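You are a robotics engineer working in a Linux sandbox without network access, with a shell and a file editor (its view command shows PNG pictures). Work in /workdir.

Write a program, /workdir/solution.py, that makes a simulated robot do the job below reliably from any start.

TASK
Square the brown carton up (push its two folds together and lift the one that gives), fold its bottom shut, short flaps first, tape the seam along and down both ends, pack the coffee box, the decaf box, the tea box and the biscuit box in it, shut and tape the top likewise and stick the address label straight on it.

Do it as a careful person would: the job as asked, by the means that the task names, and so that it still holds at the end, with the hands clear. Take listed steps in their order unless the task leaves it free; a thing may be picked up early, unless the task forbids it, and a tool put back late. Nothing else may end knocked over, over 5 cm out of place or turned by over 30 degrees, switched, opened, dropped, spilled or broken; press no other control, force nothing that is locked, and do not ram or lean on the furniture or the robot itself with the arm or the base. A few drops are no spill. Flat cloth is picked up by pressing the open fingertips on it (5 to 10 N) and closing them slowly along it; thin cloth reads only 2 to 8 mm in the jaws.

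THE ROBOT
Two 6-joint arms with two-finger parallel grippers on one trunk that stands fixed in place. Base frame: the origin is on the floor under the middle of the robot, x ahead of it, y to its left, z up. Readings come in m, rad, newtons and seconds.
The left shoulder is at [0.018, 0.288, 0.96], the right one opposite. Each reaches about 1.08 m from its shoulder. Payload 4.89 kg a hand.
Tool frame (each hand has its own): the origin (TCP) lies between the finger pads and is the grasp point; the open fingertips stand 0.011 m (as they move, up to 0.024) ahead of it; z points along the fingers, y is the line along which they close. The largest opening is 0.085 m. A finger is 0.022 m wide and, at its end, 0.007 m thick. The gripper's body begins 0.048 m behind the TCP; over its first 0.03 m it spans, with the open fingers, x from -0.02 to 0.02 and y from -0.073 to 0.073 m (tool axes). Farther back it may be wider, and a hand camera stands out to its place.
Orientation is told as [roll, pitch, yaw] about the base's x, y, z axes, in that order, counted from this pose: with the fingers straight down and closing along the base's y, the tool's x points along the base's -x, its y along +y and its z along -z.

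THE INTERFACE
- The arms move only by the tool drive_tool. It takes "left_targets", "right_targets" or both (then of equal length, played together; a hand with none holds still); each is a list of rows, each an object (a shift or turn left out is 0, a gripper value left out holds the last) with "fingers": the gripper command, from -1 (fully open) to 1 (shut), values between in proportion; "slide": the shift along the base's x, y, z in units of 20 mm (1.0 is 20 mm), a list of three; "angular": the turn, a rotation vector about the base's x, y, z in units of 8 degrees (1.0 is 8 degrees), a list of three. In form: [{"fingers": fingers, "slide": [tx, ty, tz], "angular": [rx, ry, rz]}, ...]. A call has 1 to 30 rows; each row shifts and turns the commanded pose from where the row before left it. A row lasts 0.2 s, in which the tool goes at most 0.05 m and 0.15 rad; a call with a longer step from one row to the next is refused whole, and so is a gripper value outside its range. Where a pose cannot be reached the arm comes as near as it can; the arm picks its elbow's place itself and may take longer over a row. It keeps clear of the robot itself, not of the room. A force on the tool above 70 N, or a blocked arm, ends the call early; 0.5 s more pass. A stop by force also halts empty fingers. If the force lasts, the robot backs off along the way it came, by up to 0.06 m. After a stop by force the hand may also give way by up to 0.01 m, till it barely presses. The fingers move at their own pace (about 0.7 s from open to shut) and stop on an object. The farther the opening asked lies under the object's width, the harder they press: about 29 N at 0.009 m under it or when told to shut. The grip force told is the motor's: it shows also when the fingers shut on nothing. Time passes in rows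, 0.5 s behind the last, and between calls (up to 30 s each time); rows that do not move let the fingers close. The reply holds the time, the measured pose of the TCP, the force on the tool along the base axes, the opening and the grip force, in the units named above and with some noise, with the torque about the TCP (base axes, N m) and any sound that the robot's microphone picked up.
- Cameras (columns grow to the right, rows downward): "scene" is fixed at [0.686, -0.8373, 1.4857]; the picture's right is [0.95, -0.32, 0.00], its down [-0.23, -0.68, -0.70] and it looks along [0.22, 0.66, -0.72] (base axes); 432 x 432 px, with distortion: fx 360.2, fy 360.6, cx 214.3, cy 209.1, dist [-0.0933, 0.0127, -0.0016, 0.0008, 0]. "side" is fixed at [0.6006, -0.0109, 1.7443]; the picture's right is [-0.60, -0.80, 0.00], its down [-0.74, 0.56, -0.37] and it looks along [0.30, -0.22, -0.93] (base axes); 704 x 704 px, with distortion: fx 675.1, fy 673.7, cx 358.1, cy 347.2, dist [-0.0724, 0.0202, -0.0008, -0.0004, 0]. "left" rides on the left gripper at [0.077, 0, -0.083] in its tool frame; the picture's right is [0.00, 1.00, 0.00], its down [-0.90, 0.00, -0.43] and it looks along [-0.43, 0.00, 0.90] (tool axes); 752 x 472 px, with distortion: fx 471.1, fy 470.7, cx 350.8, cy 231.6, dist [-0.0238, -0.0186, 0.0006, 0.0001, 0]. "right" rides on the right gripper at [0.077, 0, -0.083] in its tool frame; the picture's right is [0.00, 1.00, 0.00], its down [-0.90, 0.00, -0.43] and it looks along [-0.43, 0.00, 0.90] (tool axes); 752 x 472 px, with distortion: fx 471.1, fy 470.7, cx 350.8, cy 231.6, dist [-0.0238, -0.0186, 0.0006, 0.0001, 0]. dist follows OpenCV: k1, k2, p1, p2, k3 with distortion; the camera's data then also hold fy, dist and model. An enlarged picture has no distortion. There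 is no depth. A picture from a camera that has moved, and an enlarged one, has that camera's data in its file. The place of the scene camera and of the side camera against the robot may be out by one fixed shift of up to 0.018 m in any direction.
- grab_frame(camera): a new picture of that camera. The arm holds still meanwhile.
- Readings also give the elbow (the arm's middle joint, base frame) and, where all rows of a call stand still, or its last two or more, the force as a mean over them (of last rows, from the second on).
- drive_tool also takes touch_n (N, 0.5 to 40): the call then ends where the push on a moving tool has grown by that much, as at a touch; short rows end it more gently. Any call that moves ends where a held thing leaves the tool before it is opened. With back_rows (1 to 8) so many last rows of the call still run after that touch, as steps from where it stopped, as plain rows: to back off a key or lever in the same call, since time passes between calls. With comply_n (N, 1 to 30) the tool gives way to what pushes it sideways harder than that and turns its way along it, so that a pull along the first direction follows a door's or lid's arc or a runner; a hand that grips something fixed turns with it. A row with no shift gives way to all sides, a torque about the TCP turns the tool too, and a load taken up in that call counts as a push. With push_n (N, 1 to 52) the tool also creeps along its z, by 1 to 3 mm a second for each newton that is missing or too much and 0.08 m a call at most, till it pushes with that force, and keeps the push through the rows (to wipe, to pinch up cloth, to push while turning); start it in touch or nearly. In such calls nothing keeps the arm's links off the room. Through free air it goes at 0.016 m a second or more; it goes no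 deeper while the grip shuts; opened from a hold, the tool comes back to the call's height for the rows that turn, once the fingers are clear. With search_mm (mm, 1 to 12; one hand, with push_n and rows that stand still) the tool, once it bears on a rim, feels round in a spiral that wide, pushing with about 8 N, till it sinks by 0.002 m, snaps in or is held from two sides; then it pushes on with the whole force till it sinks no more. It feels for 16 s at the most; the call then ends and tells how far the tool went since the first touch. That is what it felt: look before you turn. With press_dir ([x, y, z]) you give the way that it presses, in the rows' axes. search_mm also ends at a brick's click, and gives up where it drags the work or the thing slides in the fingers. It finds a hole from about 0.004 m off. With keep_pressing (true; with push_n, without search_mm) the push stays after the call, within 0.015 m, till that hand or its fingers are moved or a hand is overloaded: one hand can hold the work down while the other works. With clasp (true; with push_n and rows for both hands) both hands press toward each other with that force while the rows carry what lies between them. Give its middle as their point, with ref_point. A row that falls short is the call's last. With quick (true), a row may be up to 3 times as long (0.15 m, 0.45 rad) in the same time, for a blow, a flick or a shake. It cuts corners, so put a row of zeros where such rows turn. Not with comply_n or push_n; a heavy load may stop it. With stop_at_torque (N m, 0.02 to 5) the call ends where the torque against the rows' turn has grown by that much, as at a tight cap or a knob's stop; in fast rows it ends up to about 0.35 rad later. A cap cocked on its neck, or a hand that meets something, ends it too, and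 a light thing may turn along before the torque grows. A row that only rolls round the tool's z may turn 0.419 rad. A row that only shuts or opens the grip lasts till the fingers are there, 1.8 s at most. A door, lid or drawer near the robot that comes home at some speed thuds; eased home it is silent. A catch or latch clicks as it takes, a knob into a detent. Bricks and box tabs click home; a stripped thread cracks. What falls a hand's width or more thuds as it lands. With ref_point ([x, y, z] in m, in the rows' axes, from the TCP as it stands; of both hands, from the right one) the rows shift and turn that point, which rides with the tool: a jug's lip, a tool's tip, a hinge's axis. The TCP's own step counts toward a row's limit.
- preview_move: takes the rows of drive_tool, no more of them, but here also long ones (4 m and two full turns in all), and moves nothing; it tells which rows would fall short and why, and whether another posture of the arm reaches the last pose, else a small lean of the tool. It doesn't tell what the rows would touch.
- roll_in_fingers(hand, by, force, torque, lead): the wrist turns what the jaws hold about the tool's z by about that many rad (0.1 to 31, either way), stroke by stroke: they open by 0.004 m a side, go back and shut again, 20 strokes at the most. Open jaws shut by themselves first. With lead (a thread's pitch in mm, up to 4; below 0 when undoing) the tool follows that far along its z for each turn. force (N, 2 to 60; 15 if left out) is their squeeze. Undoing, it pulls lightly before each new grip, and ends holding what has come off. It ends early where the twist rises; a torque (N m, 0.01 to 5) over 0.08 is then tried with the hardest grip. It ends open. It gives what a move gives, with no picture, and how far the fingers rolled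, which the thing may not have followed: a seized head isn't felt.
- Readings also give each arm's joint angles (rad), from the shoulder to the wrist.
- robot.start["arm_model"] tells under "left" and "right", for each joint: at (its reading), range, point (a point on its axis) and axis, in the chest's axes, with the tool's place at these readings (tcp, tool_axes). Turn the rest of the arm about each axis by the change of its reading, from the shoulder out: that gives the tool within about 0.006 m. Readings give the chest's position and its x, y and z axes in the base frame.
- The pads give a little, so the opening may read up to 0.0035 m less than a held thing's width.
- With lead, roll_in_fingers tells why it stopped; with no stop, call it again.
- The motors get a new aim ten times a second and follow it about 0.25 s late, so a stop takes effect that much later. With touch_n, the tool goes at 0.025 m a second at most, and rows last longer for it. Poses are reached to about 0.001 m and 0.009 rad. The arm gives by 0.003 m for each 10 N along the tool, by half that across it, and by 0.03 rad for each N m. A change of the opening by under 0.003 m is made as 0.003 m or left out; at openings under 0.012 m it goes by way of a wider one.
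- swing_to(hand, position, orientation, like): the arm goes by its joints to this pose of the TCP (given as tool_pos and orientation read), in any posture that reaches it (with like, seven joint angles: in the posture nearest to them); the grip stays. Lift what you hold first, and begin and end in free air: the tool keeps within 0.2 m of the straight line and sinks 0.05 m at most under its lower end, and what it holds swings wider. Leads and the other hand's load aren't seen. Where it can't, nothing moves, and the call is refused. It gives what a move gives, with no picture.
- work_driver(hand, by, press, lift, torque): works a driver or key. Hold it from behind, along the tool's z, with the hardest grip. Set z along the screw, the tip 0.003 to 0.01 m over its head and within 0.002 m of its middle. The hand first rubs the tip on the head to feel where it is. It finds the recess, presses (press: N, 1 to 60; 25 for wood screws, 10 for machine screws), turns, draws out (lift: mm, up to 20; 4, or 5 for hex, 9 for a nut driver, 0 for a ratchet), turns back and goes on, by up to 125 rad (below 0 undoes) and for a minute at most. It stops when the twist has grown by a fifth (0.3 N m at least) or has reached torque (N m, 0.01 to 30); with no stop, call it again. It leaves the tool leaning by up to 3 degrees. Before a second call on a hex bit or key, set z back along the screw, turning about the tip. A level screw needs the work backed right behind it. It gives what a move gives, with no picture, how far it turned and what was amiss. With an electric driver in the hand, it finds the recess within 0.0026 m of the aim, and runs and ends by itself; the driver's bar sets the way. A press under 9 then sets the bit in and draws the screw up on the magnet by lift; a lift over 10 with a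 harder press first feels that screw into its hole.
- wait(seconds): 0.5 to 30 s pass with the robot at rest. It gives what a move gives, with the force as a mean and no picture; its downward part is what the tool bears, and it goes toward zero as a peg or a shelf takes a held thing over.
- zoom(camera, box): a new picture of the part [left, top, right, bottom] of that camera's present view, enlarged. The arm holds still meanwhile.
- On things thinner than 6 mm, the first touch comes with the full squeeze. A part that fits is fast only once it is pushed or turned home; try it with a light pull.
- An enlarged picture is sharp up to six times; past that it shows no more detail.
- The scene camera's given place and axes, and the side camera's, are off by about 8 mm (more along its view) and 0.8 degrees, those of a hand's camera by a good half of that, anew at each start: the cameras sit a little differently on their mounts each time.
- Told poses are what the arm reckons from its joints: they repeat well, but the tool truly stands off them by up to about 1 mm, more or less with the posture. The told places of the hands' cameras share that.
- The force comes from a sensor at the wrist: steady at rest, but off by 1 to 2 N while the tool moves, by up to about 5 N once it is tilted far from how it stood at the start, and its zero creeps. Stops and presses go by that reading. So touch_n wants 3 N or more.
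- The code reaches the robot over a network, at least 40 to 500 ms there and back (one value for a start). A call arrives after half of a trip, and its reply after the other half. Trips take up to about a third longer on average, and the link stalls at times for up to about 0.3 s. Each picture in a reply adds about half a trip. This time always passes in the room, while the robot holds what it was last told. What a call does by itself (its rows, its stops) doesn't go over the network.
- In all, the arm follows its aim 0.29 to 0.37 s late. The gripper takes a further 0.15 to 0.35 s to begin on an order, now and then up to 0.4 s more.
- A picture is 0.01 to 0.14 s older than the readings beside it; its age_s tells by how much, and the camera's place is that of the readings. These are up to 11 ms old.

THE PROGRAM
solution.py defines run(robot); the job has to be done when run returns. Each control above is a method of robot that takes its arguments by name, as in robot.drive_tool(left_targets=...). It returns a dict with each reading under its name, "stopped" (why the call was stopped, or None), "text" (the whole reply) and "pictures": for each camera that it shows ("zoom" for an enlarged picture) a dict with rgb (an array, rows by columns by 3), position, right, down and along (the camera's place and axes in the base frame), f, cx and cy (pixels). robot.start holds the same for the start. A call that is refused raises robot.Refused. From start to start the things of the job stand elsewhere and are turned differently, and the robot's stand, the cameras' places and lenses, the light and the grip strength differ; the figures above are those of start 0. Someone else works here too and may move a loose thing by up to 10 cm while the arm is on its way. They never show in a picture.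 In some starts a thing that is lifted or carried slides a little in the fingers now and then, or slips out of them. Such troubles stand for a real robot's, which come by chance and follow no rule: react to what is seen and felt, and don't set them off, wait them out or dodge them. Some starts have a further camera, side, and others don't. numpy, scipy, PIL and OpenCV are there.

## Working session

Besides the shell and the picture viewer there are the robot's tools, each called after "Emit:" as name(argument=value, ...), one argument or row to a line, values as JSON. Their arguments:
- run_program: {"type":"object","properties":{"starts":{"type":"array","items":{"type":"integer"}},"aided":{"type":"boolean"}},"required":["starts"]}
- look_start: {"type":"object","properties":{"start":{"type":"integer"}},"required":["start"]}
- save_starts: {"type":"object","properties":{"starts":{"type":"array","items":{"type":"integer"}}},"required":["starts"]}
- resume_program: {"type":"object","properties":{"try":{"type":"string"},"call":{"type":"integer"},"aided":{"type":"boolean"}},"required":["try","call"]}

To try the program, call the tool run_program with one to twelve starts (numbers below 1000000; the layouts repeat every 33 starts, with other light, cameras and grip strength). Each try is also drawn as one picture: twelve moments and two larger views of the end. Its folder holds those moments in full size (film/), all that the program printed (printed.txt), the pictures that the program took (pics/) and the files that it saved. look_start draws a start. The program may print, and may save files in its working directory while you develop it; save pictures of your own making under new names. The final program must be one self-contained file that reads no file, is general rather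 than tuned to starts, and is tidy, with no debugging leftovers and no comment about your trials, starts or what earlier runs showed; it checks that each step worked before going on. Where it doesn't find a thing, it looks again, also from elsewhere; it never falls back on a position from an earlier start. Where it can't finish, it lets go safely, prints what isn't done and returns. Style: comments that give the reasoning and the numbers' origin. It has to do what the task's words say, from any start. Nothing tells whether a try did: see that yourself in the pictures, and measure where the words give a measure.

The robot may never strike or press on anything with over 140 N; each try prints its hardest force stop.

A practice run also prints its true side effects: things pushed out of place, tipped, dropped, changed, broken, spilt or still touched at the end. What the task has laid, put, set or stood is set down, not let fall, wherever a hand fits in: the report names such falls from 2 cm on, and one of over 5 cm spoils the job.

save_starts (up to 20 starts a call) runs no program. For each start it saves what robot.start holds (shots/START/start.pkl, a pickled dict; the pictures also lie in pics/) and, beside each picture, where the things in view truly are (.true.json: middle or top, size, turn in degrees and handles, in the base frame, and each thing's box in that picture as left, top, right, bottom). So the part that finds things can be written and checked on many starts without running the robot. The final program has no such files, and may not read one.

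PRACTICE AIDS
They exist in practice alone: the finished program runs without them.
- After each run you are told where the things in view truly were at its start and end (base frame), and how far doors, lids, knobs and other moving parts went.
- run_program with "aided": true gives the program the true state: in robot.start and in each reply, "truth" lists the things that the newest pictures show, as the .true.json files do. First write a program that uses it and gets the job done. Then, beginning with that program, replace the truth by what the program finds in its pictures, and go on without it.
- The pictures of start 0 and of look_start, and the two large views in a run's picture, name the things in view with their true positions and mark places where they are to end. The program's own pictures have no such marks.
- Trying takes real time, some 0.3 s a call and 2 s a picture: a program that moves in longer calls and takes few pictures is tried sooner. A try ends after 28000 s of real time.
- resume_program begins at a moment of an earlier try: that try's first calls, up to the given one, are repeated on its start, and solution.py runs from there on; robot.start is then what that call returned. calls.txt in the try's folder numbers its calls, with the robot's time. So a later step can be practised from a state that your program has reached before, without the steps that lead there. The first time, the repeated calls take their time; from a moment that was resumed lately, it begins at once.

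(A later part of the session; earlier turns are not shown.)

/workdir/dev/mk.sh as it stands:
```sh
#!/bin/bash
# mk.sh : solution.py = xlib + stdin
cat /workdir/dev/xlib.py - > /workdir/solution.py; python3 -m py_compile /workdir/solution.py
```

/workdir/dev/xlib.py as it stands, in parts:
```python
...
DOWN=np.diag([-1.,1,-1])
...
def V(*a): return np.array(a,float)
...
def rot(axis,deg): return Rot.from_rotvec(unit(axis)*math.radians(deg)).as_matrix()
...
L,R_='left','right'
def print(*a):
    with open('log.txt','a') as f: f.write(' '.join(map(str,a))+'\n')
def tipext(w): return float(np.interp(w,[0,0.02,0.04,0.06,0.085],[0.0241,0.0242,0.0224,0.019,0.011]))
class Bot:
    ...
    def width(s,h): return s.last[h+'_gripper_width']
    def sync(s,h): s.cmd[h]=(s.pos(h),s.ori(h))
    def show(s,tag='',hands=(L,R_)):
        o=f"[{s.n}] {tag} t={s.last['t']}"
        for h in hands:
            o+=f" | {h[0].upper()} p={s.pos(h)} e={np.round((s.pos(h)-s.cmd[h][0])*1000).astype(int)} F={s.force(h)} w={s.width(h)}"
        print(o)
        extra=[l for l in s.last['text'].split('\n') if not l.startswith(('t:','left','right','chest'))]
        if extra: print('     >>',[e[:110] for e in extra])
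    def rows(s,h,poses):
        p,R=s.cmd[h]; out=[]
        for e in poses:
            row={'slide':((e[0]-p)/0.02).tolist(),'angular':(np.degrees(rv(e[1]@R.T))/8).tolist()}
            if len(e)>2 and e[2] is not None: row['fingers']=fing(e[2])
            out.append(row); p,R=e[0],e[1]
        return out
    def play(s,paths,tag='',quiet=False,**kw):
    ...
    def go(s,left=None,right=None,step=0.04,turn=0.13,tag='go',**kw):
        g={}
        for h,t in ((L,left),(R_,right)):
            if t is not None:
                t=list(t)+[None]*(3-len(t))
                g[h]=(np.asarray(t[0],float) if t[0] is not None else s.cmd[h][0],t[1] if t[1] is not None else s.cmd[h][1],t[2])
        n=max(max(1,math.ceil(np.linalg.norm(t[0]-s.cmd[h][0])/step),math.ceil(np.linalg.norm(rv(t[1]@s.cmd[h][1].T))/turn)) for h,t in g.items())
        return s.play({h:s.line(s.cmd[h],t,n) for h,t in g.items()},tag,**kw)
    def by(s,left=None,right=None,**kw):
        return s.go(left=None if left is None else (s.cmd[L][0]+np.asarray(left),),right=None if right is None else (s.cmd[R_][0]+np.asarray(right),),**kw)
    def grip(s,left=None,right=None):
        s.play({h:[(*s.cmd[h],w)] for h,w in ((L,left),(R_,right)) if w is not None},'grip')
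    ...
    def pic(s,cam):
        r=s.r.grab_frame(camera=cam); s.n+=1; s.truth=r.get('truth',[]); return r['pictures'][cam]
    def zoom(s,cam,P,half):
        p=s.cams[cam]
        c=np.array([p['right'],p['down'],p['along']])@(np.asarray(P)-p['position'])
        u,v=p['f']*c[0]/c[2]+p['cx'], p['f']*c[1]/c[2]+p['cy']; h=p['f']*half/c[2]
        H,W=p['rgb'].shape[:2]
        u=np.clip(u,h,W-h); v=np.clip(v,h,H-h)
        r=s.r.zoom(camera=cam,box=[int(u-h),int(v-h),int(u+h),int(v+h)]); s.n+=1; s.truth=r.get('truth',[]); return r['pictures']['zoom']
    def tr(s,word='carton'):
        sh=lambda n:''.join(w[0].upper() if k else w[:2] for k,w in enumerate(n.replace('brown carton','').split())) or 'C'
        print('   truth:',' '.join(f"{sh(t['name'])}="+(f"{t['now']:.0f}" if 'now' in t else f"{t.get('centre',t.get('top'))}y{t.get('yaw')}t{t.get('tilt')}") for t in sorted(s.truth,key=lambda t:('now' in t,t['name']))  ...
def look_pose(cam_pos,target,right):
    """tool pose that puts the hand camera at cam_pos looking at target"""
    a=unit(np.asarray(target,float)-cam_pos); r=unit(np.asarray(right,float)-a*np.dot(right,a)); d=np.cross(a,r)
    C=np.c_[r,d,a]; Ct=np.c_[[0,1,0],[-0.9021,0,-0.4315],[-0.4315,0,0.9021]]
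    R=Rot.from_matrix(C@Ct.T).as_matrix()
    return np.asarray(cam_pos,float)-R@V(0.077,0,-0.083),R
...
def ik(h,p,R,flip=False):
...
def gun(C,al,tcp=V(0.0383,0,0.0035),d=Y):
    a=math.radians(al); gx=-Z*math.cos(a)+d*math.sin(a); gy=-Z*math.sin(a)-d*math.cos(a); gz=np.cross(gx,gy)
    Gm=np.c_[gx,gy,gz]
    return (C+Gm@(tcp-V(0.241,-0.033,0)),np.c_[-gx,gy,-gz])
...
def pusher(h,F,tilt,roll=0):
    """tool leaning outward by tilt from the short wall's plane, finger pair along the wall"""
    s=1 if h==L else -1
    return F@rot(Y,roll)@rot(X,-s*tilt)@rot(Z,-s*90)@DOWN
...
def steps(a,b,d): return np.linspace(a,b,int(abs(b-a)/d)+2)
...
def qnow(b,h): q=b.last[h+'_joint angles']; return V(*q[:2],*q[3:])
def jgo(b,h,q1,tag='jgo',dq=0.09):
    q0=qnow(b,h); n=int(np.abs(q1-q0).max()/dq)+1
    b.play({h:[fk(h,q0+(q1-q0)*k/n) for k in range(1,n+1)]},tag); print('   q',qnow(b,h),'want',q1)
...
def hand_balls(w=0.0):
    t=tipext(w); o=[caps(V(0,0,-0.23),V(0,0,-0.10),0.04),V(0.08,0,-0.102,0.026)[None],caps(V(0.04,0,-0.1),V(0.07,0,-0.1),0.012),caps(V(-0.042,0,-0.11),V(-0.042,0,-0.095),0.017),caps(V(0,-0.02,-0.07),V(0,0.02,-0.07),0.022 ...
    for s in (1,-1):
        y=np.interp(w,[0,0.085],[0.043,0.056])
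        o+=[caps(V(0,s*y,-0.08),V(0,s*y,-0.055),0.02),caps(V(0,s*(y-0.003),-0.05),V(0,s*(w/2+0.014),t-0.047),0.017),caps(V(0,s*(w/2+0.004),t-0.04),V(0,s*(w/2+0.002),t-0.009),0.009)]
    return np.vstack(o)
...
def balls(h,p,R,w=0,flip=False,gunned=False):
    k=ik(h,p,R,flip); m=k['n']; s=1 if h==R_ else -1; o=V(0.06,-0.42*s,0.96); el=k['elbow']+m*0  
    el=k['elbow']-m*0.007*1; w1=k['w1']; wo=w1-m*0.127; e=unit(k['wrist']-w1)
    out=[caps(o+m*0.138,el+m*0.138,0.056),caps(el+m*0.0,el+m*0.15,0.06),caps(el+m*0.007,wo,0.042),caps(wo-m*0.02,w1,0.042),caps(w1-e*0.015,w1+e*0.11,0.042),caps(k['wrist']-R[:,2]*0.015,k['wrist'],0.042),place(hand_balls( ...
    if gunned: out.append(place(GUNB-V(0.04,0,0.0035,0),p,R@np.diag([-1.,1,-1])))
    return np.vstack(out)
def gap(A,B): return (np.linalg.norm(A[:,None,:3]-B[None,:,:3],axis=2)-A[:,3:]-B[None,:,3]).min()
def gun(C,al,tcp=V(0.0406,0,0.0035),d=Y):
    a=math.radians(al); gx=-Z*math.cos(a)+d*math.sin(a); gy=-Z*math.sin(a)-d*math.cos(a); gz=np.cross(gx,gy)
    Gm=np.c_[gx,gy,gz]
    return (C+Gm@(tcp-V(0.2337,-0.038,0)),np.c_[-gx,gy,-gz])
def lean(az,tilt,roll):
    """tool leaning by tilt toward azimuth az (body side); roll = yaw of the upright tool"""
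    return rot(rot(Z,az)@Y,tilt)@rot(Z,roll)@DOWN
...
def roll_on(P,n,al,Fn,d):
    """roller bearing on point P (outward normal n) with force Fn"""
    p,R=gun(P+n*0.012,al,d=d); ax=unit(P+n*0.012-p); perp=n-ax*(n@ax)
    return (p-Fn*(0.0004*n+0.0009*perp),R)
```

Emit:
resume_program(
  try="027_start10",
  call=129,
  aided=true,
)

```text
start 10: the program ran to its end; ended at 249 s after 39 calls; force stops 0; side effects: none; picture: runs/032_start10/film.png
truly, at the start (base frame, m): brown carton middle [0.668, -0.135, 0.742], turned -81.0 degrees; coffee box middle [0.874, 0.213, 0.761], turned 178.0 degrees; brown carton inside top [0.623, -0.142, 0.818], turned -81.0 degrees; decaf box middle [0.603, 0.089, 0.761], turned -105.0 degrees; tea box middle [0.734, 0.113, 0.76], turned -42.0 degrees; biscuit box middle [0.618, 0.244, 0.759], turned -51.0 degrees; address label middle [0.91, 0.062, 0.815], turned -69.0 degrees; brown carton back wall middle [0.691, -0.284, 0.751], turned to 178.0 degrees (shut 90.0, open 0.0); brown carton right wall middle [0.696, -0.318, 0.744], turned to 2.0 degrees (shut 90.0, open 0.0); brown carton back bottom flap middle [0.603, -0.297, 0.751], turned to 0.0 degrees (shut 90.0, open 0.0); brown carton right bottom flap middle [0.612, -0.331, 0.744], turned to -0.0 degrees (shut 90.0, open 0.0); brown carton back top flap middle [0.778, -0.27, 0.751], turned to 0.0 degrees (shut 90.0, open 0.0); brown carton front bottom flap middle [0.58, -0.149, 0.742], turned to 0.0 degrees (shut 90.0, open 0.0); brown carton left wall middle [0.662, -0.101, 0.748], turned to 2.0 degrees (shut 90.0, open 0.0); brown carton front top flap middle [0.755, -0.122, 0.742], turned to 0.0 degrees (shut 90.0, open 0.0); brown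 carton left bottom flap middle [0.578, -0.114, 0.748], turned to 0.0 degrees (shut 90.0, open 0.0)
truly, at the end (base frame, m): brown carton middle [0.577, -0.121, 0.866], turned -80.0 degrees; coffee box middle [0.874, 0.213, 0.761], turned 178.0 degrees; brown carton inside top [0.652, -0.108, 0.911], turned -80.0 degrees; decaf box middle [0.603, 0.089, 0.761], turned -105.0 degrees; tea box middle [0.734, 0.113, 0.76], turned -42.0 degrees; address label middle [0.91, 0.062, 0.815], turned -69.0 degrees; brown carton left bottom flap middle [0.639, -0.037, 0.913], turned to 90.0 degrees (shut 90.0, open 0.0); brown carton left wall middle [0.634, 0.001, 0.866], turned to 88.6 degrees (shut 90.0, open 0.0); brown carton front bottom flap middle [0.614, -0.114, 0.917], turned to 90.3 degrees (shut 90.0, open 0.0); brown carton back bottom flap middle [0.691, -0.105, 0.917], turned to 90.3 degrees (shut 90.0, open 0.0); red tape gun middle [0.802, -0.551, 0.769], turned -8.0 degrees; brown carton left top flap middle [0.634, 0.001, 0.782], turned to 0.0 degrees (shut 90.0, open 0.0); brown carton back wall middle [0.729, -0.098, 0.866], turned to 91.4 degrees (shut 90.0, open 0.0); brown carton right bottom flap middle [0.666, -0.182, 0.913], turned to 90.0 degrees (shut 90.0, open 0.0); brown carton front top flap middle [0.577, -0.121, 0.778], turned to 0.3 degrees (shut 90.0, open 0.0); brown carton back top flap middle [0.728, -0.098, 0.778], turned to 0.8 degrees (shut 90.0, open 0.0)
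truly, parts that move: brown carton back wall turns from 90 (shut) to 0 (open) degrees: 178 at the start, 91.3 to 178 on the way, 91.4 at the end; brown carton right wall turns from 90 (shut) to 0 (open) degrees: 2 at the start, 2 to 88.7 on the way, 88.7 at the end; brown carton back bottom flap turns from 90 (shut) to 0 (open) degrees: 0 at the start, 0 to 90.3 on the way, 90.3 at the end; brown carton right bottom flap turns from 90 (shut) to 0 (open) degrees: -0 at the start, -0 to 90 on the way, 90 at the end; brown carton back top flap turns from 90 (shut) to 0 (open) degrees: 0 at the start, 0 to 7.4 on the way, 0.8 at the end; brown carton front bottom flap turns from 90 (shut) to 0 (open) degrees: 0 at the start, 0 to 90.3 on the way, 90.3 at the end; brown carton left wall turns from 90 (shut) to 0 (open) degrees: 2 at the start, 2 to 88.7 on the way, 88.6 at the end; brown carton front top flap turns from 90 (shut) to 0 (open) degrees: 0 at the start, -0.7 to 0.3 on the way, 0.3 at the end
```

```bash
cd /workdir; W=170 dev/l 60 | grep -v truth | head -42; python3 dev/mont.py last 4 330 zoom left
```

```text
/workdir/runs/032_start10/
[1] go t=178.5 | R p=[ 0.6941 -0.3307  1.048 ] e=[0 0 0] F=[ 0.1 -1.4 -4.5] w=0.022
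[2] go t=181.0 | L p=[ 0.641  -0.0042  0.9369] e=[1 0 9] F=[-2.4  2.7 33.2] w=0.0636 | R p=[ 0.6902 -0.3071  1.0509] e=[ 1 -2  2] F=[-0.5 -5.1 -5.1] w=0.022
     >> ['heard: rip']
[3] wall t=183.3 | R p=[ 0.6899 -0.307   1.0886] e=[ 0 -2  1] F=[-0.8 -3.9 -4.3] w=0.022
     >> ['heard: rip']
[4] edge t=185.4 | R p=[ 0.6614 -0.1479  1.1147] e=[ 0 -1  1] F=[-0.9 -0.2 -2. ] w=0.022
     >> ['heard: rip']
[5] go t=187.3 | R p=[ 0.6568 -0.121   1.1071] e=[0 0 2] F=[-1.1 -1.7  2.5] w=0.022
[6] go t=189.6 | R p=[ 0.6465 -0.0599  1.0951] e=[0 1 2] F=[-0.3 -1.4  0.8] w=0.022
     >> ['heard: rip']
[7] go t=191.4 | L p=[ 0.6394 -0.0043  0.955 ] e=[-1  0 -8] F=[0.1 0.2 0.5] w=0.0604
     >> ['stopped in row 4 (left hand): the held thing left the tool; the commanded pose is now the measured one']
[8] go t=192.3 | L p=[ 0.6401 -0.0049  0.9636] e=[0 0 1] F=[ 0.   0.4 -0.2] w=0.0604
[9] go t=195.0 | L p=[ 0.7238 -0.0209  0.9717] e=[0 0 1] F=[0.6 0.9 0.4] w=0.0
[10] go t=196.5 | L p=[ 0.7247 -0.0206  0.9385] e=[1 0 6] F=[-0.3  1.  16.9] w=0.0 | R p=[ 0.6465 -0.0599  1.095 ] e=[0 1 2] F=[-1.  -1.7  1.6] w=0.022
[12] go t=199.2 | R p=[0.6354 0.0008 1.0772] e=[0 0 1] F=[-0.7 -1.1  1.9] w=0.022
     >> ['heard: rip']
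[13] go t=201.1 | R p=[0.628  0.0404 1.0776] e=[-1  0  1] F=[-0.8 -1.3  1.8] w=0.022
     >> ['heard: rip, rip']
[14] go t=202.8 | R p=[0.6208 0.08   1.0777] e=[-1  1  1] F=[-0.5 -1.   1.5] w=0.022
     >> ['heard: rip']
[15] go t=204.7 | R p=[0.6133 0.1242 1.0775] e=[-1  0  1] F=[-1.4 -1.1  1.5] w=0.022
     >> ['heard: rip']
[16] edge2 t=206.0 | R p=[0.6133 0.1264 1.0783] e=[  2 -12  15] F=[-1.1 -1.6  0.3] w=0.022
[17] go t=207.1 | R p=[0.6133 0.1251 1.075 ] e=[  2 -11  17] F=[-0.9  0.4  6.3] w=0.022
[18] go t=208.6 | R p=[0.6131 0.1254 1.06  ] e=[  1 -11  18] F=[-1.6  0.7  9.2] w=0.024
     >> ['heard: rip']
[19] go t=210.2 | R p=[0.6131 0.1256 1.0351] e=[  1 -11  18] F=[-0.9  1.4  8.8] w=0.028
     >> ['heard: rip']
[21] go t=211.7 | R p=[0.6124 0.1307 1.0352] e=[  3 -19  16] F=[-0.2 -2.3  8. ] w=0.0284
     >> ['heard: rip']
[22] go t=214.6 | R p=[0.6187 0.0942 1.0749] e=[  3 -17  21] F=[-1.   0.6 15.6] w=0.0328
     >> ['heard: rip']
[23] go t=215.9 | R p=[0.6208 0.082  1.0846] e=[  2 -16  25] F=[-0.3  2.2 24.5] w=0.0364
[24] go t=218.8 | R p=[0.6243 0.0634 1.1687] e=[  3 -18  13] F=[-0.9 -0.8 -4.6] w=0.022
     >> ['heard: rip']
[25] go t=223.3 | R p=[ 0.7214 -0.4935  1.1538] e=[  2 -17  13] F=[-0.4  0.  -4.8] w=0.022
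     >> ['heard: snap']
[27] go t=224.8 | L p=[ 0.724  -0.0204  0.9908] e=[0 0 0] F=[0.8 0.4 0.5] w=0.0
[28] go t=227.9 | L p=[0.596  0.0742 1.0222] e=[1 0 0] F=[ 0.4 -0.9  0.5] w=0.0852
[30] go t=230.0 | R p=[ 0.7267 -0.5268  1.1055] e=[  1 -17  14] F=[-0.1 -0.6 -4.9] w=0.022
/workdir/runs/032_start10 4
```

View /workdir/m.png

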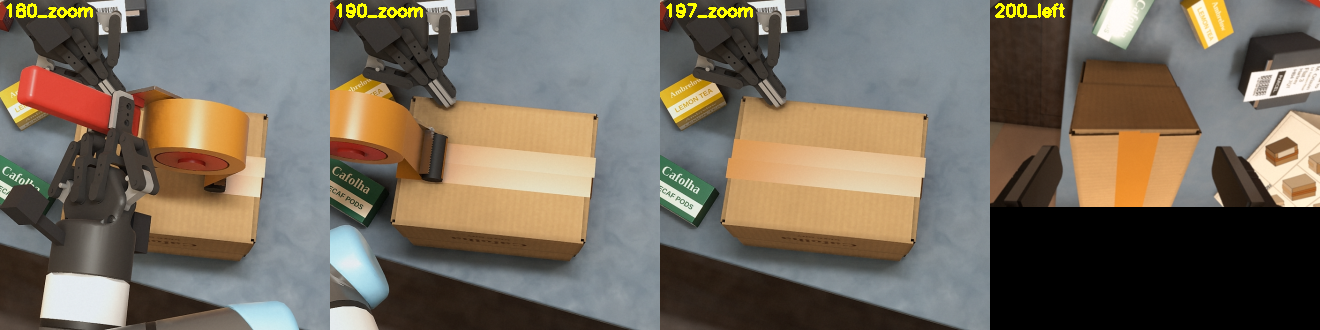

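```bash
cd /workdir; grep -n -E "^(14[3-9]|150)" runs/032_start10/calls.txt; dev/mk.sh <<'EOF'
def run(robot):
    b=Bot(robot); b.show('start'); print(robot.start['text'][:1500])
    F=rot(Z,10); ex,ey=F[:,0],F[:,1]; S=V(0.658,-0.106,0.866); T=S+Z*0.0545
    def on(y,z,deg,al,Fn):
        a=math.radians(deg); return roll_on(T+ey*y+Z*z,Z*math.cos(a)+ey*math.sin(a),al,Fn,ey)
    for al in (-50,-35):
        ps=[on(0.11,0,0,al,5),on(0.11,0,40,al,2),on(0.1135,-0.0075,90,al,3),on(0.1135,-0.03,90,al,3),on(0.1135,-0.055,90,al,3),on(0.15,-0.055,90,al,3)]
        r=robot.preview_move(right_targets=b.rows(R_,ps)); print(al,r['text'][:1500])
EOF
```

```text
143:143 199.2 s drive_tool
144:144 201.1 s drive_tool
145:145 202.8 s drive_tool
146:146 204.7 s drive_tool
147:147 206.0 s drive_tool
148:148 207.1 s drive_tool
149:149 208.6 s drive_tool
150:150 210.2 s drive_tool
```

Emit:
resume_program(
  try="032_start10",
  call=146,
)

```text
start 10: the program ran to its end; ended at 205 s after 2 calls; force stops 0; side effects: parcel back is still touched; parcel back bottom is still touched; parcel gun is still touched; picture: runs/033_start10/film.png
truly, at the start (base frame, m): brown carton middle [0.668, -0.135, 0.742], turned -81.0 degrees; coffee box middle [0.874, 0.213, 0.761], turned 178.0 degrees; brown carton inside top [0.623, -0.142, 0.818], turned -81.0 degrees; decaf box middle [0.603, 0.089, 0.761], turned -105.0 degrees; tea box middle [0.734, 0.113, 0.76], turned -42.0 degrees; biscuit box middle [0.618, 0.244, 0.759], turned -51.0 degrees; address label middle [0.91, 0.062, 0.815], turned -69.0 degrees; brown carton back wall middle [0.691, -0.284, 0.751], turned to 178.0 degrees (shut 90.0, open 0.0); brown carton right wall middle [0.696, -0.318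, 0.744], turned to 2.0 degrees (shut 90.0, open 0.0); brown carton back bottom flap middle [0.603, -0.297, 0.751], turned to 0.0 degrees (shut 90.0, open 0.0); brown carton right bottom flap middle [0.612, -0.331, 0.744], turned to -0.0 degrees (shut 90.0, open 0.0); brown carton back top flap middle [0.778, -0.27, 0.751], turned to 0.0 degrees (shut 90.0, open 0.0); brown carton front bottom flap middle [0.58, -0.149, 0.742], turned to 0.0 degrees (shut 90.0, open 0.0); brown carton left wall middle [0.662, -0.101, 0.748], turned to 2.0 degrees (shut 90.0, open 0.0); brown carton front top flap middle [0.755, -0.122, 0.742], turned to 0.0 degrees (shut 90.0, open 0.0); brown carton left bottom flap middle [0.578, -0.114, 0.748], turned to 0.0 degrees (shut 90.0, open 0.0)
truly, at the end (base frame, m): brown carton middle [0.578, -0.121, 0.866], turned -80.0 degrees; coffee box middle [0.874, 0.213, 0.761], turned 178.0 degrees; brown carton inside top [0.654, -0.107, 0.911], turned -80.0 degrees; decaf box middle [0.603, 0.089, 0.761], turned -105.0 degrees; tea box middle [0.734, 0.113, 0.76], turned -42.0 degrees; biscuit box middle [0.618, 0.244, 0.759], turned -51.0 degrees; address label middle [0.91, 0.062, 0.815], turned -69.0 degrees; red tape gun middle [0.625, 0.073, 1.058], turned -80.0 degrees; brown carton left bottom flap middle [0.641, -0.037, 0.913], turned to 90.0 degrees (shut 90.0, open 0.0); brown carton back bottom flap middle [0.693, -0.104, 0.917], turned to 90.3 degrees (shut 90.0, open 0.0); brown carton back wall middle [0.73, -0.098, 0.866], turned to 91.4 degrees (shut 90.0, open 0.0); brown carton left wall middle [0.635, 0.001, 0.866], turned to 88.6 degrees (shut 90.0, open 0.0); brown carton front bottom flap middle [0.616, -0.114,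 0.917], turned to 90.3 degrees (shut 90.0, open 0.0); brown carton right bottom flap middle [0.668, -0.182, 0.913], turned to 90.0 degrees (shut 90.0, open 0.0); brown carton back top flap middle [0.729, -0.098, 0.778], turned to 1.9 degrees (shut 90.0, open 0.0); brown carton left top flap middle [0.635, 0.001, 0.781], turned to 0.0 degrees (shut 90.0, open 0.0)
truly, parts that move: brown carton back wall turns from 90 (shut) to 0 (open) degrees: 178 at the start, 91.3 to 178 on the way, 91.4 at the end; brown carton right wall turns from 90 (shut) to 0 (open) degrees: 2 at the start, 2 to 88.7 on the way, 88.7 at the end; brown carton back bottom flap turns from 90 (shut) to 0 (open) degrees: 0 at the start, 0 to 90.3 on the way, 90.3 at the end; brown carton right bottom flap turns from 90 (shut) to 0 (open) degrees: -0 at the start, -0 to 90 on the way, 90 at the end; brown carton back top flap turns from 90 (shut) to 0 (open) degrees: 0 at the start, 0 to 7.4 on the way, 1.9 at the end; brown carton front bottom flap turns from 90 (shut) to 0 (open) degrees: 0 at the start, 0 to 90.3 on the way, 90.3 at the end; brown carton left wall turns from 90 (shut) to 0 (open) degrees: 2 at the start, 2 to 88.7 on the way, 88.6 at the end; brown carton front top flap turns from 90 (shut) to 0 (open) degrees: 0 at the start, -0.7 to 0 on the way, -0.7 at the end
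```

```bash
cd /workdir; W=900 dev/l 60 | grep -v -E "^(chest|left_(ft|wr|gr|or)|right_(ft|wr|gr|or))"
```

```text
/workdir/runs/033_start10/
[0] start t=204.7 | L p=[ 0.7251 -0.0205  0.938 ] e=[0 0 0] F=[ 0.3  0.7 16.6] w=0.0 | R p=[0.6132 0.1242 1.0776] e=[0 0 0] F=[-1.4 -1.1  1.5] w=0.022
     >> ['heard: rip']
t: 204.7
left_tool_pos: [0.7251, -0.0205, 0.938]
left_joint angles: [0.168, 0.944, 0.0, 0.86, 1.239, 0.672, -2.709]
left_elbow: [0.398, 0.356, 1.209]
right_tool_pos: [0.6132, 0.1242, 1.0776]
right_joint angles: [0.784, 0.532, 0.0, 1.431, 0.396, -2.182, -0.89]
right_elbow: [0.2079, -0.2629, 1.3259]
right joints allow a turn about the tool's z of: [3.84, -2.094]
heard: rip
-50 right hand would fall short: row 2, 3, 6 (row 2: the arm would meet the other arm; short by 0.005 m and 0.0 rad; another posture of the arm reaches the last pose)
-35 every row is in reach
```

```bash
cd /workdir
cat dev/s_tape.py; cat > /tmp/a.py <<'EOF'
import sys; sys.path.insert(0,'dev')
from xlib import *
import builtins; print=builtins.print
F=rot(Z,10); ex,ey=F[:,0],F[:,1]; S=V(0.658,-0.106,0.866); T=S+Z*0.0545
RS=lean(57,58,-149); A=balls(L,V(0.7251, -0.0205, 0.938),RS,0)
def on(y,z,deg,al,Fn):
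    a=math.radians(deg); return roll_on(T+ey*y+Z*z,Z*math.cos(a)+ey*math.sin(a),al,Fn,ey)
for al in (-50,-35):
  for ps in [on(0.11,0,0,al,5),on(0.11,0,40,al,2),on(0.1135,-0.0075,90,al,3),on(0.1135,-0.03,90,al,3),on(0.1135,-0.055,90,al,3),on(0.15,-0.055,90,al,3)]:
   o=[]
   for gunned in (False,True):
    B=balls(R_,*ps,0.022,True,gunned)
    D=(np.linalg.norm(A[:,None,:3]-B[None,:,:3],axis=2)-A[:,3:]-B[None,:,3]); i,j=np.unravel_index(D.argmin(),D.shape)
    o+=[round(D.min()*1000),i,j,A[i],B[j]]
   print(al,*o[:5],'|',*o[5:8])
print(len(A),len(hand_balls()))
EOF
python3 /tmp/a.py
```

```text
import sys; sys.path.insert(0,'/workdir/dev')
from xlib import *
import builtins; print=builtins.print
from scipy.optimize import minimize
def pen(k): return max(0,0.012-k['slack'])*5+np.maximum(0,np.abs(k['q'][[4,5]])-2.85).sum()*0.1+max(0,0.3-k['q'][4])*0.1
rng=np.random.default_rng(0)
for edge in (0.55,0.635,0.685):
  for gam in (0,15,25,35):
    F=rot(Z,gam); ex,ey=F[:,0],F[:,1]; res=[]
    for sy in (0.05,-0.05,-0.15):
      S=V(edge+0.0+0.0785*abs(ex[0])+0.1135*abs(ey[0]),sy,0)
      T=S+Z*0.9205
      path=[gun(T+ey*y+Z*0.012,0,d=ey) for y in (0,0.04,0.08)]+[gun(T+ey*0.1135+Z*0.012,-15,d=ey),gun(T+ey*0.1255-Z*0.045,-45,d=ey),gun(T+ey*0.1255,-40,d=ey)]
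      RB=np.vstack([balls(R_,*g,0.022,True,True) for g in path]); RB=RB[RB[:,1]>sy-0.15]
      def f(v):
        y=np.clip(v[0]/1000,-0.1,0.1); R=lean(v[1],np.clip(v[2],0,60),v[3]); p=T+ex*0.068+ey*y-R[:,2]*0.024
        return -gap(balls(L,p,R),RB)+pen(ik(L,p,R))
      best=min((minimize(f,[60,az,40,ro],method='Nelder-Mead',options=dict(maxfev=90,initial_simplex=np.array([60,az,40,ro])+np.vstack([np.zeros(4),np.eye(4)*20]))) for az,ro in ((70,-90),(70,-150),(90,0))),key=lambda r:r.fun)
      res.append('%3d %s'%(-best.fun*1000,np.round(best.x).astype(int)))
    print(edge,gam,' | '.join(res))
-50 27 16 39 [0.3747 0.2142 1.2092 0.06  ] [0.3748 0.0858 1.193  0.042 ] | 27 16 39
-50 22 16 39 [0.3747 0.2142 1.2092 0.06  ] [0.374  0.0907 1.1934 0.042 ] | 22 16 39
-50 20 16 39 [0.3747 0.2142 1.2092 0.06  ] [0.373  0.0962 1.1787 0.042 ] | 20 16 39
-50 27 16 39 [0.3747 0.2142 1.2092 0.06  ] [0.373  0.0962 1.1562 0.042 ] | 27 16 39
-50 39 16 39 [0.3747 0.2142 1.2092 0.06  ] [0.373  0.0962 1.1312 0.042 ] | 39 16 39
-50 12 16 39 [0.3747 0.2142 1.2092 0.06  ] [0.3667 0.1321 1.1312 0.042 ] | 12 16 39
-35 69 16 38 [0.3747 0.2142 1.2092 0.06  ] [0.3824 0.043  1.2065 0.042 ] | 41 84 114
-35 64 16 38 [0.3747 0.2142 1.2092 0.06  ] [0.3815 0.048  1.2061 0.042 ] | 41 84 114
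-35 59 16 39 [0.3747 0.2142 1.2092 0.06  ] [0.3806 0.0533 1.2059 0.042 ] | 41 81 112
-35 61 16 39 [0.3747 0.2142 1.2092 0.06  ] [0.3806 0.0533 1.1834 0.042 ] | 42 81 111
-35 67 16 39 [0.3747 0.2142 1.2092 0.06  ] [0.3806 0.0533 1.1584 0.042 ] | 41 81 110
-35 33 16 39 [0.3747 0.2142 1.2092 0.06  ] [0.3743 0.0892 1.1584 0.042 ] | 33 16 39
93 47
```

```bash
cd /workdir; cat > /tmp/a.py <<'EOF'
import sys; sys.path.insert(0,'dev')
from xlib import *
import builtins; print=builtins.print
for gam,S in ((10,V(0.658,-0.106,0.866)),(0,V(0.58,-0.1,0.866)),(0,V(0.76,-0.05,0.866)),(15,V(0.76,-0.05,0.866))):
  F=rot(Z,gam); ex,ey=F[:,0],F[:,1]; T=S+Z*0.0545
  RS=lean(47+gam,58,-159+gam); side=lambda z: (T+ex*0.068+ey*0.06+Z*z-RS[:,2]*0.02,RS,0)
  A=balls(L,*side(0)); print(gam,S,'left slack',ik(L,*side(0)[:2])['slack'])
  for y,z,al in ((-0.125,-0.05,-13),(-0.06,0.012,-35),(0.05,0.012,-45),(0.113,0.012,-50),(0.125,-0.055,-50),(0.19,-0.055,-25)):
    p,R=gun(T+ey*y+Z*z,al,d=ey); k=ik(R_,p,R)
    print('  ',y,z,al,k['q'],'w1out',k['w1out'],'gap',round(gap(A,balls(R_,p,R,0.022,False,False))*1000),round(gap(A,balls(R_,p,R,0.022,False,True))*1000))
EOF
python3 /tmp/a.py; tail -4 runs/024_start10/log.txt | cut -c1-200; grep -E "^(109|11[0-3]) " runs/024_start10/calls.txt; n=$(grep -n "^def run" runs/024_start10/solution.py | cut -d: -f1); tail -n +$n runs/024_start10/solution.py | head -20; cut -c1-200 runs/024_start10/log.txt | head -14
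```

```text
10 [ 0.658 -0.106  0.866] left slack 0.07619446333019153
   -0.125 -0.05 -13 [0.065  0.552  2.1621 4.2849 1.4612 2.9147] w1out [ 0.4443 -0.388   0.9655] gap 197 167
   -0.06 0.012 -35 [0.399  0.5212 2.0029 4.0949 1.7953 2.5307] w1out [ 0.4616 -0.2431  1.0093] gap 136 107
   0.05 0.012 -45 [0.6706 0.6854 1.7454 4.0017 2.0669 2.3562] w1out [ 0.467  -0.0882  0.9922] gap 97 32
   0.113 0.012 -50 [0.7882 0.7936 1.56   3.9244 2.1845 2.2689] w1out [ 0.4648 -0.003   0.9818] gap 68 39
   0.125 -0.055 -50 [0.8049 0.9246 1.5229 4.0183 2.2012 2.2689] w1out [0.4642 0.0104 0.9148] gap 101 40
   0.19 -0.055 -25 [0.7912 0.8434 1.5557 3.9699 2.1874 2.7053] w1out [ 0.4647 -0.0006  0.954 ] gap 83 44
0 [ 0.58  -0.1    0.866] left slack 0.09055636401722544
   -0.125 -0.05 -13 [0.2416 0.475  2.3523 4.3981 1.8124 2.9147] w1out [ 0.3649 -0.3377  0.9655] gap 197 167
   -0.06 0.012 -35 [0.5857 0.4907 2.0617 4.1231 2.1565 2.5307] w1out [ 0.4047 -0.1829  1.0093] gap 136 107
   0.05 0.012 -45 [0.8096 0.7067 1.7017 3.9792 2.3804 2.3562] w1out [ 0.4264 -0.0252  0.9922] gap 83 32
   0.113 0.012 -50 [0.8973 0.8396 1.464  3.8744 2.4681 2.2689] w1out [0.4338 0.0596 0.9818] gap 33 31
   0.125 -0.055 -50 [0.9094 0.9695 1.4183 3.9586 2.4802 2.2689] w1out [0.4347 0.0728 0.9148] gap 70 40
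   0.19 -0.055 -25 [0.8995 0.888  1.4582 3.917  2.4703 2.7053] w1out [0.4339 0.062  0.954 ] gap 49 44
0 [ 0.76  -0.05   0.866] left slack -0.0686141602844027
   -0.125 -0.05 -13 [0.2525 0.7046 1.815  4.0904 1.8233 2.9147] w1out [ 0.5462 -0.2873  0.9655] gap 197 167
   -0.06 0.012 -35 [0.4879 0.7571 1.5384 3.8663 2.0587 2.5307] w1out [ 0.574  -0.1393  1.0093] gap 136 107
   0.05 0.012 -45 [0.6715 0.9788 1.1428 3.6924 2.2423 2.3562] w1out [0.5935 0.0129 0.9922] gap 21 21
   0.113 0.012 -50 [0.7523 1.1448 0.8297 3.5452 2.3231 2.2689] w1out [0.6013 0.0961 0.9818] gap -36 -36
   0.125 -0.055 -50 [0.7638 1.2661 0.7611 3.598  2.3346 2.2689] w1out [0.6023 0.1091 0.9148] gap -48 -48
   0.19 -0.055 -25 [0.7543 1.186  0.821  3.5778 2.3251 2.7053] w1out [0.6015 0.0984 0.954 ] gap -48 -48
15 [ 0.76  -0.05   0.866] left slack 0.019706477137605205
   -0.125 -0.05 -13 [0.1232 0.7172 1.7872 4.0752 1.4322 2.9147] w1out [ 0.5681 -0.35    0.9655] gap 197 167
   -0.06 0.012 -35 [0.3831 0.6904 1.6711 3.9323 1.692  2.5307] w1out [ 0.5644 -0.2092  1.0093] gap 136 107
   0.05 0.012 -45 [0.6176 0.8293 1.45   3.8501 1.9266 2.3562] w1out [ 0.5544 -0.0603  0.9922] gap 97 32
   0.113 0.012 -50 [0.7282 0.9304 1.2748 3.776  2.0372 2.2689] w1out [0.5456 0.0224 0.9818] gap 29 29
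   0.125 -0.055 -50 [0.7444 1.0488 1.238  3.8576 2.0534 2.2689] w1out [0.544  0.0354 0.9148] gap 51 40
   0.19 -0.055 -25 [0.7311 0.9746 1.2707 3.8161 2.0401 2.7053] w1out [0.5453 0.0247 0.954 ] gap 37 37
[7] grip t=151.8 | R p=[ 0.7462 -0.5533  0.7722] e=[0 0 0] F=[1.1 0.1 0.2] w=0.022
[8] go t=153.3 | R p=[ 0.7463 -0.5537  0.8025] e=[0 0 0] F=[ 1.7 -1.3 -4. ] w=0.022
[9] go t=156.9 | R p=[ 0.6208 -0.5493  1.1496] e=[1 1 0] F=[ 1.5 -0.2 -3.8] w=0.022
{'q': array([-0.6257,  0.1781,  1.8658,  0.4731, -0.7705,  0.6981]), 'slack': 0.3298957817732694, 'wrist': array([ 0.4824, -0.5599,  1.1001]), 'w1': array([ 0.4824, -0.5599,  1.2001]), 'w1out': array(
109 151.8 s drive_tool
110 153.3 s drive_tool
111 156.9 s drive_tool
def run(robot):
    b=Bot(robot); b.cams={'side':robot.grab_frame(camera='side')['pictures']['side']}
    F=rot(Z,10); ex,ey=F[:,0],F[:,1]; S=V(0.652,-0.108,0.866)
    def look(): b.zoom('side',S+V(0,0,0.06),0.17); b.tr()
    RH=pusher(L,F,20); w=0.06
    hold=lambda z: (S+ey*0.085+Z*(0.0545+z)-RH@V(-0.011,0,tipext(w)),RH,w)
    G=rot(Z,-10); RG=G@DOWN; PG=V(0.7065,-0.5466,0.7725)+G[:,0]*0.04
    b.go(left=hold(0.11),right=(PG+Z*0.15,RG,0.06)); b.go(left=hold(0.06),right=(PG+Z*0.04,))
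    b.go(left=hold(0.0),right=(PG,),step=0.01); look()
    b.go(left=hold(-0.005),step=0.003); look()
    b.grip(right=0); b.by(right=Z*0.03,step=0.01); b.go(right=(V(0.62,-0.55,1.15),DOWN))
    p,R=gun(S-ey*0.26+Z*0.10,40,d=ey); print(ik(R_,p,R,True))
    swing(b,R_,p,R,True); b.pic('side'); b.pic('scene')
    C=S-ey*0.1255
    b.go(right=gun(C-ey*0.03,50,d=ey)); look(); b.pic('scene')
    b.go(right=gun(C+ey*0.015,50,d=ey),touch_n=4,step=0.004); look(); b.pic('left'); b.pic('scene')
[1] go t=145.3 | L p=[ 0.6339 -0.0084  1.0446] e=[ 0 -1  0] F=[0.6 0.5 0.2] w=0.06 | R p=[ 0.7466 -0.5538  0.9223] e=[1 0 0] F=[ 1.2 -0.4  0.1] w=0.06
[2] go t=146.8 | L p=[ 0.6343 -0.0084  0.994 ] e=[ 0 -1 -1] F=[ 0.5 -0.2  0.4] w=0.06 | R p=[ 0.7469 -0.5539  0.8121] e=[1 0 0] F=[ 1.3 -0.8  0.1] w=0.06
[3] go t=148.7 | L p=[ 0.6349 -0.0082  0.9402] e=[1 0 6] F=[-0.6  0.8 11. ] w=0.0616 | R p=[ 0.7461 -0.5535  0.7723] e=[0 0 0] F=[ 0.6 -0.5  0.4] w=0.06
   truth: C=[0.577, -0.121, 0.866]y-80.0t90 in=[0.653, -0.108, 0.911]y-80.0tNone baBF=87 baW=91 frBF=89 frTF=0 leBF=90 leTF=0 leW=89 riBF=90
[5] go t=149.9 | L p=[ 0.6347 -0.0083  0.9378] e=[ 0 -1  8] F=[-1.6  0.7 16.7] w=0.062
   truth: C=[0.578, -0.121, 0.866]y-80.0t90 in=[0.654, -0.108, 0.911]y-80.0tNone baBF=90 baW=91 frBF=90 frTF=-0 leBF=90 leTF=0 leW=89 riBF=90
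[7] grip t=151.8 | R p=[ 0.7462 -0.5533  0.7722] e=[0 0 0] F=[1.1 0.1 0.2] w=0.022
[8] go t=153.3 | R p=[ 0.7463 -0.5537  0.8025] e=[0 0 0] F=[ 1.7 -1.3 -4. ] w=0.022
[9] go t=156.9 | R p=[ 0.6208 -0.5493  1.1496] e=[1 1 0] F=[ 1.5 -0.2 -3.8] w=0.022
{'q': array([-0.6257,  0.1781,  1.8658,  0.4731, -0.7705,  0.6981]), 'slack': 0.3298957817732694, 'wrist': array([ 0.4824, -0.5599,  1.1001]), 'w1': array([ 0.4824, -0.5599,  1.2001]), 'w1out': array(
```

```bash
cd /workdir; dev/mk.sh <<'EOF'
def run(robot):
    b=Bot(robot); b.cams={c:robot.grab_frame(camera=c)['pictures'][c] for c in ('side','scene')}
    F=rot(Z,10); ex,ey=F[:,0],F[:,1]; S=V(0.654,-0.108,0.866); T=S+Z*0.0545
    def look(): b.zoom('side',S+V(0,0,0.06),0.19); b.tr()
    RH=pusher(L,F,25); w=0.06
    hold=lambda z: (T+ey*0.085+Z*z-RH@V(-0.011,0,tipext(w)),RH,w)
    def on(y,z,deg,al,Fn):
        a=math.radians(deg); return roll_on(T+ey*y+Z*z,Z*math.cos(a)+ey*math.sin(a),al,Fn,ey)
    g=lambda y,z,a: gun(T+ey*y+Z*z,a,d=ey)
    qa=qnow(b,R_); b.pic('right')
    jgo(b,R_,ik(R_,*g(-0.24,0.0,-14))['q'],dq=0.07); b.pic('right')
    b.go(right=g(-0.145,-0.05,-13),step=0.02); b.zoom('scene',T-ey*0.11,0.15)
    b.go(left=hold(-0.004),right=on(-0.1135,-0.05,-90,-13,5),step=0.003); b.zoom('scene',T-ey*0.11,0.15)
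    b.play({R_:[on(-0.1135,z,-90,-13,5) for z in steps(-0.05,-0.012,0.006)]},'wall')
    b.play({R_:[on(-0.1135,-0.0075,-85,-14,4),on(-0.1135,-0.0075,-70,-16,3),on(-0.11,0,-60,-18,2),on(-0.11,0,-40,-22,2),on(-0.11,0,-20,-26,3),on(-0.11,0,0,-30,5)]},'edge')
    b.go(right=on(-0.1,0,0,-35,7),step=0.005)
    b.go(right=on(-0.06,0,0,-42,7),step=0.008)
    if b.width(R_)>0.024: return
    RS=lean(57,58,-149); side=lambda z: (T+ex*0.068+ey*0.06+Z*z-RS[:,2]*0.02,RS,0)
    b.go(left=hold(0.03),step=0.01); b.go(left=side(0.04)); b.go(left=side(0.001),right=on(-0.06,0,0,-42,7),step=0.01)
    for y in (0.02,0.105): b.go(right=on(y,0,0,-50,7),step=0.008)
    b.play({R_:[on(0.11,0,0,-50,5),on(0.11,0,20,-50,3),on(0.11,0,40,-50,2),on(0.11,0,60,-50,2),on(0.1135,-0.0075,70,-50,2),on(0.1135,-0.0075,90,-50,3)]},'edge2')
    b.go(right=on(0.1135,-0.014,90,-50,5),step=0.003)
    if b.width(R_)>0.024: look(); return
    for z in (0.03,0.055): b.go(right=on(0.1135,-z,90,-50,5),step=0.005)
    look()
    b.go(right=g(0.14,-0.055,-48),step=0.005)
    b.go(right=g(0.17,-0.055,-25),step=0.005)
    b.go(right=g(0.19,-0.055,-15),step=0.005)
    b.go(right=g(0.19,0.04,-14),step=0.01)
    b.go(right=g(-0.25,0.07,-14)); look()
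    b.go(left=side(0.06),step=0.02)
    p,R=look_pose(S+ey*0.28+Z*0.22-ex*0.05,S+ey*0.11,ex); b.go(left=(p,R,0.085)); b.pic('left')
    b.sync(R_); jgo(b,R_,qa,dq=0.07); b.zoom('scene',T-ey*0.11,0.15)
    G=rot(Z,-10); RG=G@DOWN; PG=V(0.7065,-0.5466,0.7725)+G[:,0]*0.04
    b.go(right=(PG+Z*0.03,RG)); b.go(right=(PG-Z*0.01,RG),touch_n=3,step=0.004); b.grip(right=0.06); b.by(right=Z*0.2); b.pic('side'); b.tr('gun')
EOF
```

```text
(no output)
```

Emit:
resume_program(
  try="024_start10",
  call=111,
  aided=true,
)

```text
start 10: the program ran to its end; ended at 239 s after 42 calls; force stops 0; side effects: none; picture: runs/034_start10/film.png
truly, at the start (base frame, m): brown carton middle [0.668, -0.135, 0.742], turned -81.0 degrees; coffee box middle [0.874, 0.213, 0.761], turned 178.0 degrees; brown carton inside top [0.623, -0.142, 0.818], turned -81.0 degrees; decaf box middle [0.603, 0.089, 0.761], turned -105.0 degrees; tea box middle [0.734, 0.113, 0.76], turned -42.0 degrees; biscuit box middle [0.618, 0.244, 0.759], turned -51.0 degrees; address label middle [0.91, 0.062, 0.815], turned -69.0 degrees; brown carton back wall middle [0.691, -0.284, 0.751], turned to 178.0 degrees (shut 90.0, open 0.0); brown carton right wall middle [0.696, -0.318, 0.744], turned to 2.0 degrees (shut 90.0, open 0.0); brown carton back bottom flap middle [0.603, -0.297, 0.751], turned to 0.0 degrees (shut 90.0, open 0.0); brown carton right bottom flap middle [0.612, -0.331, 0.744], turned to -0.0 degrees (shut 90.0, open 0.0); brown carton back top flap middle [0.778, -0.27, 0.751], turned to 0.0 degrees (shut 90.0, open 0.0); brown carton front bottom flap middle [0.58, -0.149, 0.742], turned to 0.0 degrees (shut 90.0, open 0.0); brown carton left wall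 middle [0.662, -0.101, 0.748], turned to 2.0 degrees (shut 90.0, open 0.0); brown carton front top flap middle [0.755, -0.122, 0.742], turned to 0.0 degrees (shut 90.0, open 0.0); brown carton left bottom flap middle [0.578, -0.114, 0.748], turned to 0.0 degrees (shut 90.0, open 0.0)
truly, at the end (base frame, m): brown carton middle [0.579, -0.121, 0.866], turned -80.0 degrees; coffee box middle [0.874, 0.213, 0.761], turned 178.0 degrees; brown carton inside top [0.654, -0.108, 0.911], turned -80.0 degrees; decaf box middle [0.603, 0.089, 0.761], turned -105.0 degrees; tea box middle [0.734, 0.113, 0.76], turned -42.0 degrees; address label middle [0.91, 0.062, 0.815], turned -69.0 degrees; brown carton left bottom flap middle [0.641, -0.037, 0.913], turned to 89.9 degrees (shut 90.0, open 0.0); brown carton left wall middle [0.636, 0.001, 0.866], turned to 88.7 degrees (shut 90.0, open 0.0); brown carton front bottom flap middle [0.616, -0.114, 0.917], turned to 90.2 degrees (shut 90.0, open 0.0); red tape gun middle [0.799, -0.546, 0.769], turned -10.0 degrees; brown carton back bottom flap middle [0.693, -0.104, 0.917], turned to 90.2 degrees (shut 90.0, open 0.0); brown carton left top flap middle [0.636, 0.001, 0.782], turned to 0.0 degrees (shut 90.0, open 0.0); brown carton back wall middle [0.731, -0.098, 0.866], turned to 91.3 degrees (shut 90.0, open 0.0); brown carton right bottom flap middle [0.668, -0.182, 0.913], turned to 89.9 degrees (shut 90.0, open 0.0); brown carton front top flap middle [0.578, -0.121, 0.778], turned to -0.5 degrees (shut 90.0, open 0.0); brown carton back top flap middle [0.729, -0.098, 0.778], turned to 1.9 degrees (shut 90.0, open 0.0)
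truly, parts that move: brown carton back wall turns from 90 (shut) to 0 (open) degrees: 178 at the start, 91.3 to 178 on the way, 91.3 at the end; brown carton right wall turns from 90 (shut) to 0 (open) degrees: 2 at the start, 2 to 88.7 on the way, 88.7 at the end; brown carton back bottom flap turns from 90 (shut) to 0 (open) degrees: 0 at the start, 0 to 90.3 on the way, 90.2 at the end; brown carton right bottom flap turns from 90 (shut) to 0 (open) degrees: -0 at the start, -0 to 90 on the way, 89.9 at the end; brown carton back top flap turns from 90 (shut) to 0 (open) degrees: 0 at the start, 0 to 2.7 on the way, 1.9 at the end; brown carton front bottom flap turns from 90 (shut) to 0 (open) degrees: 0 at the start, 0 to 90.3 on the way, 90.2 at the end; brown carton left wall turns from 90 (shut) to 0 (open) degrees: 2 at the start, 2 to 88.7 on the way, 88.7 at the end; brown carton front top flap turns from 90 (shut) to 0 (open) degrees: 0 at the start, -1.9 to 0 on the way, -0.5 at the end
```

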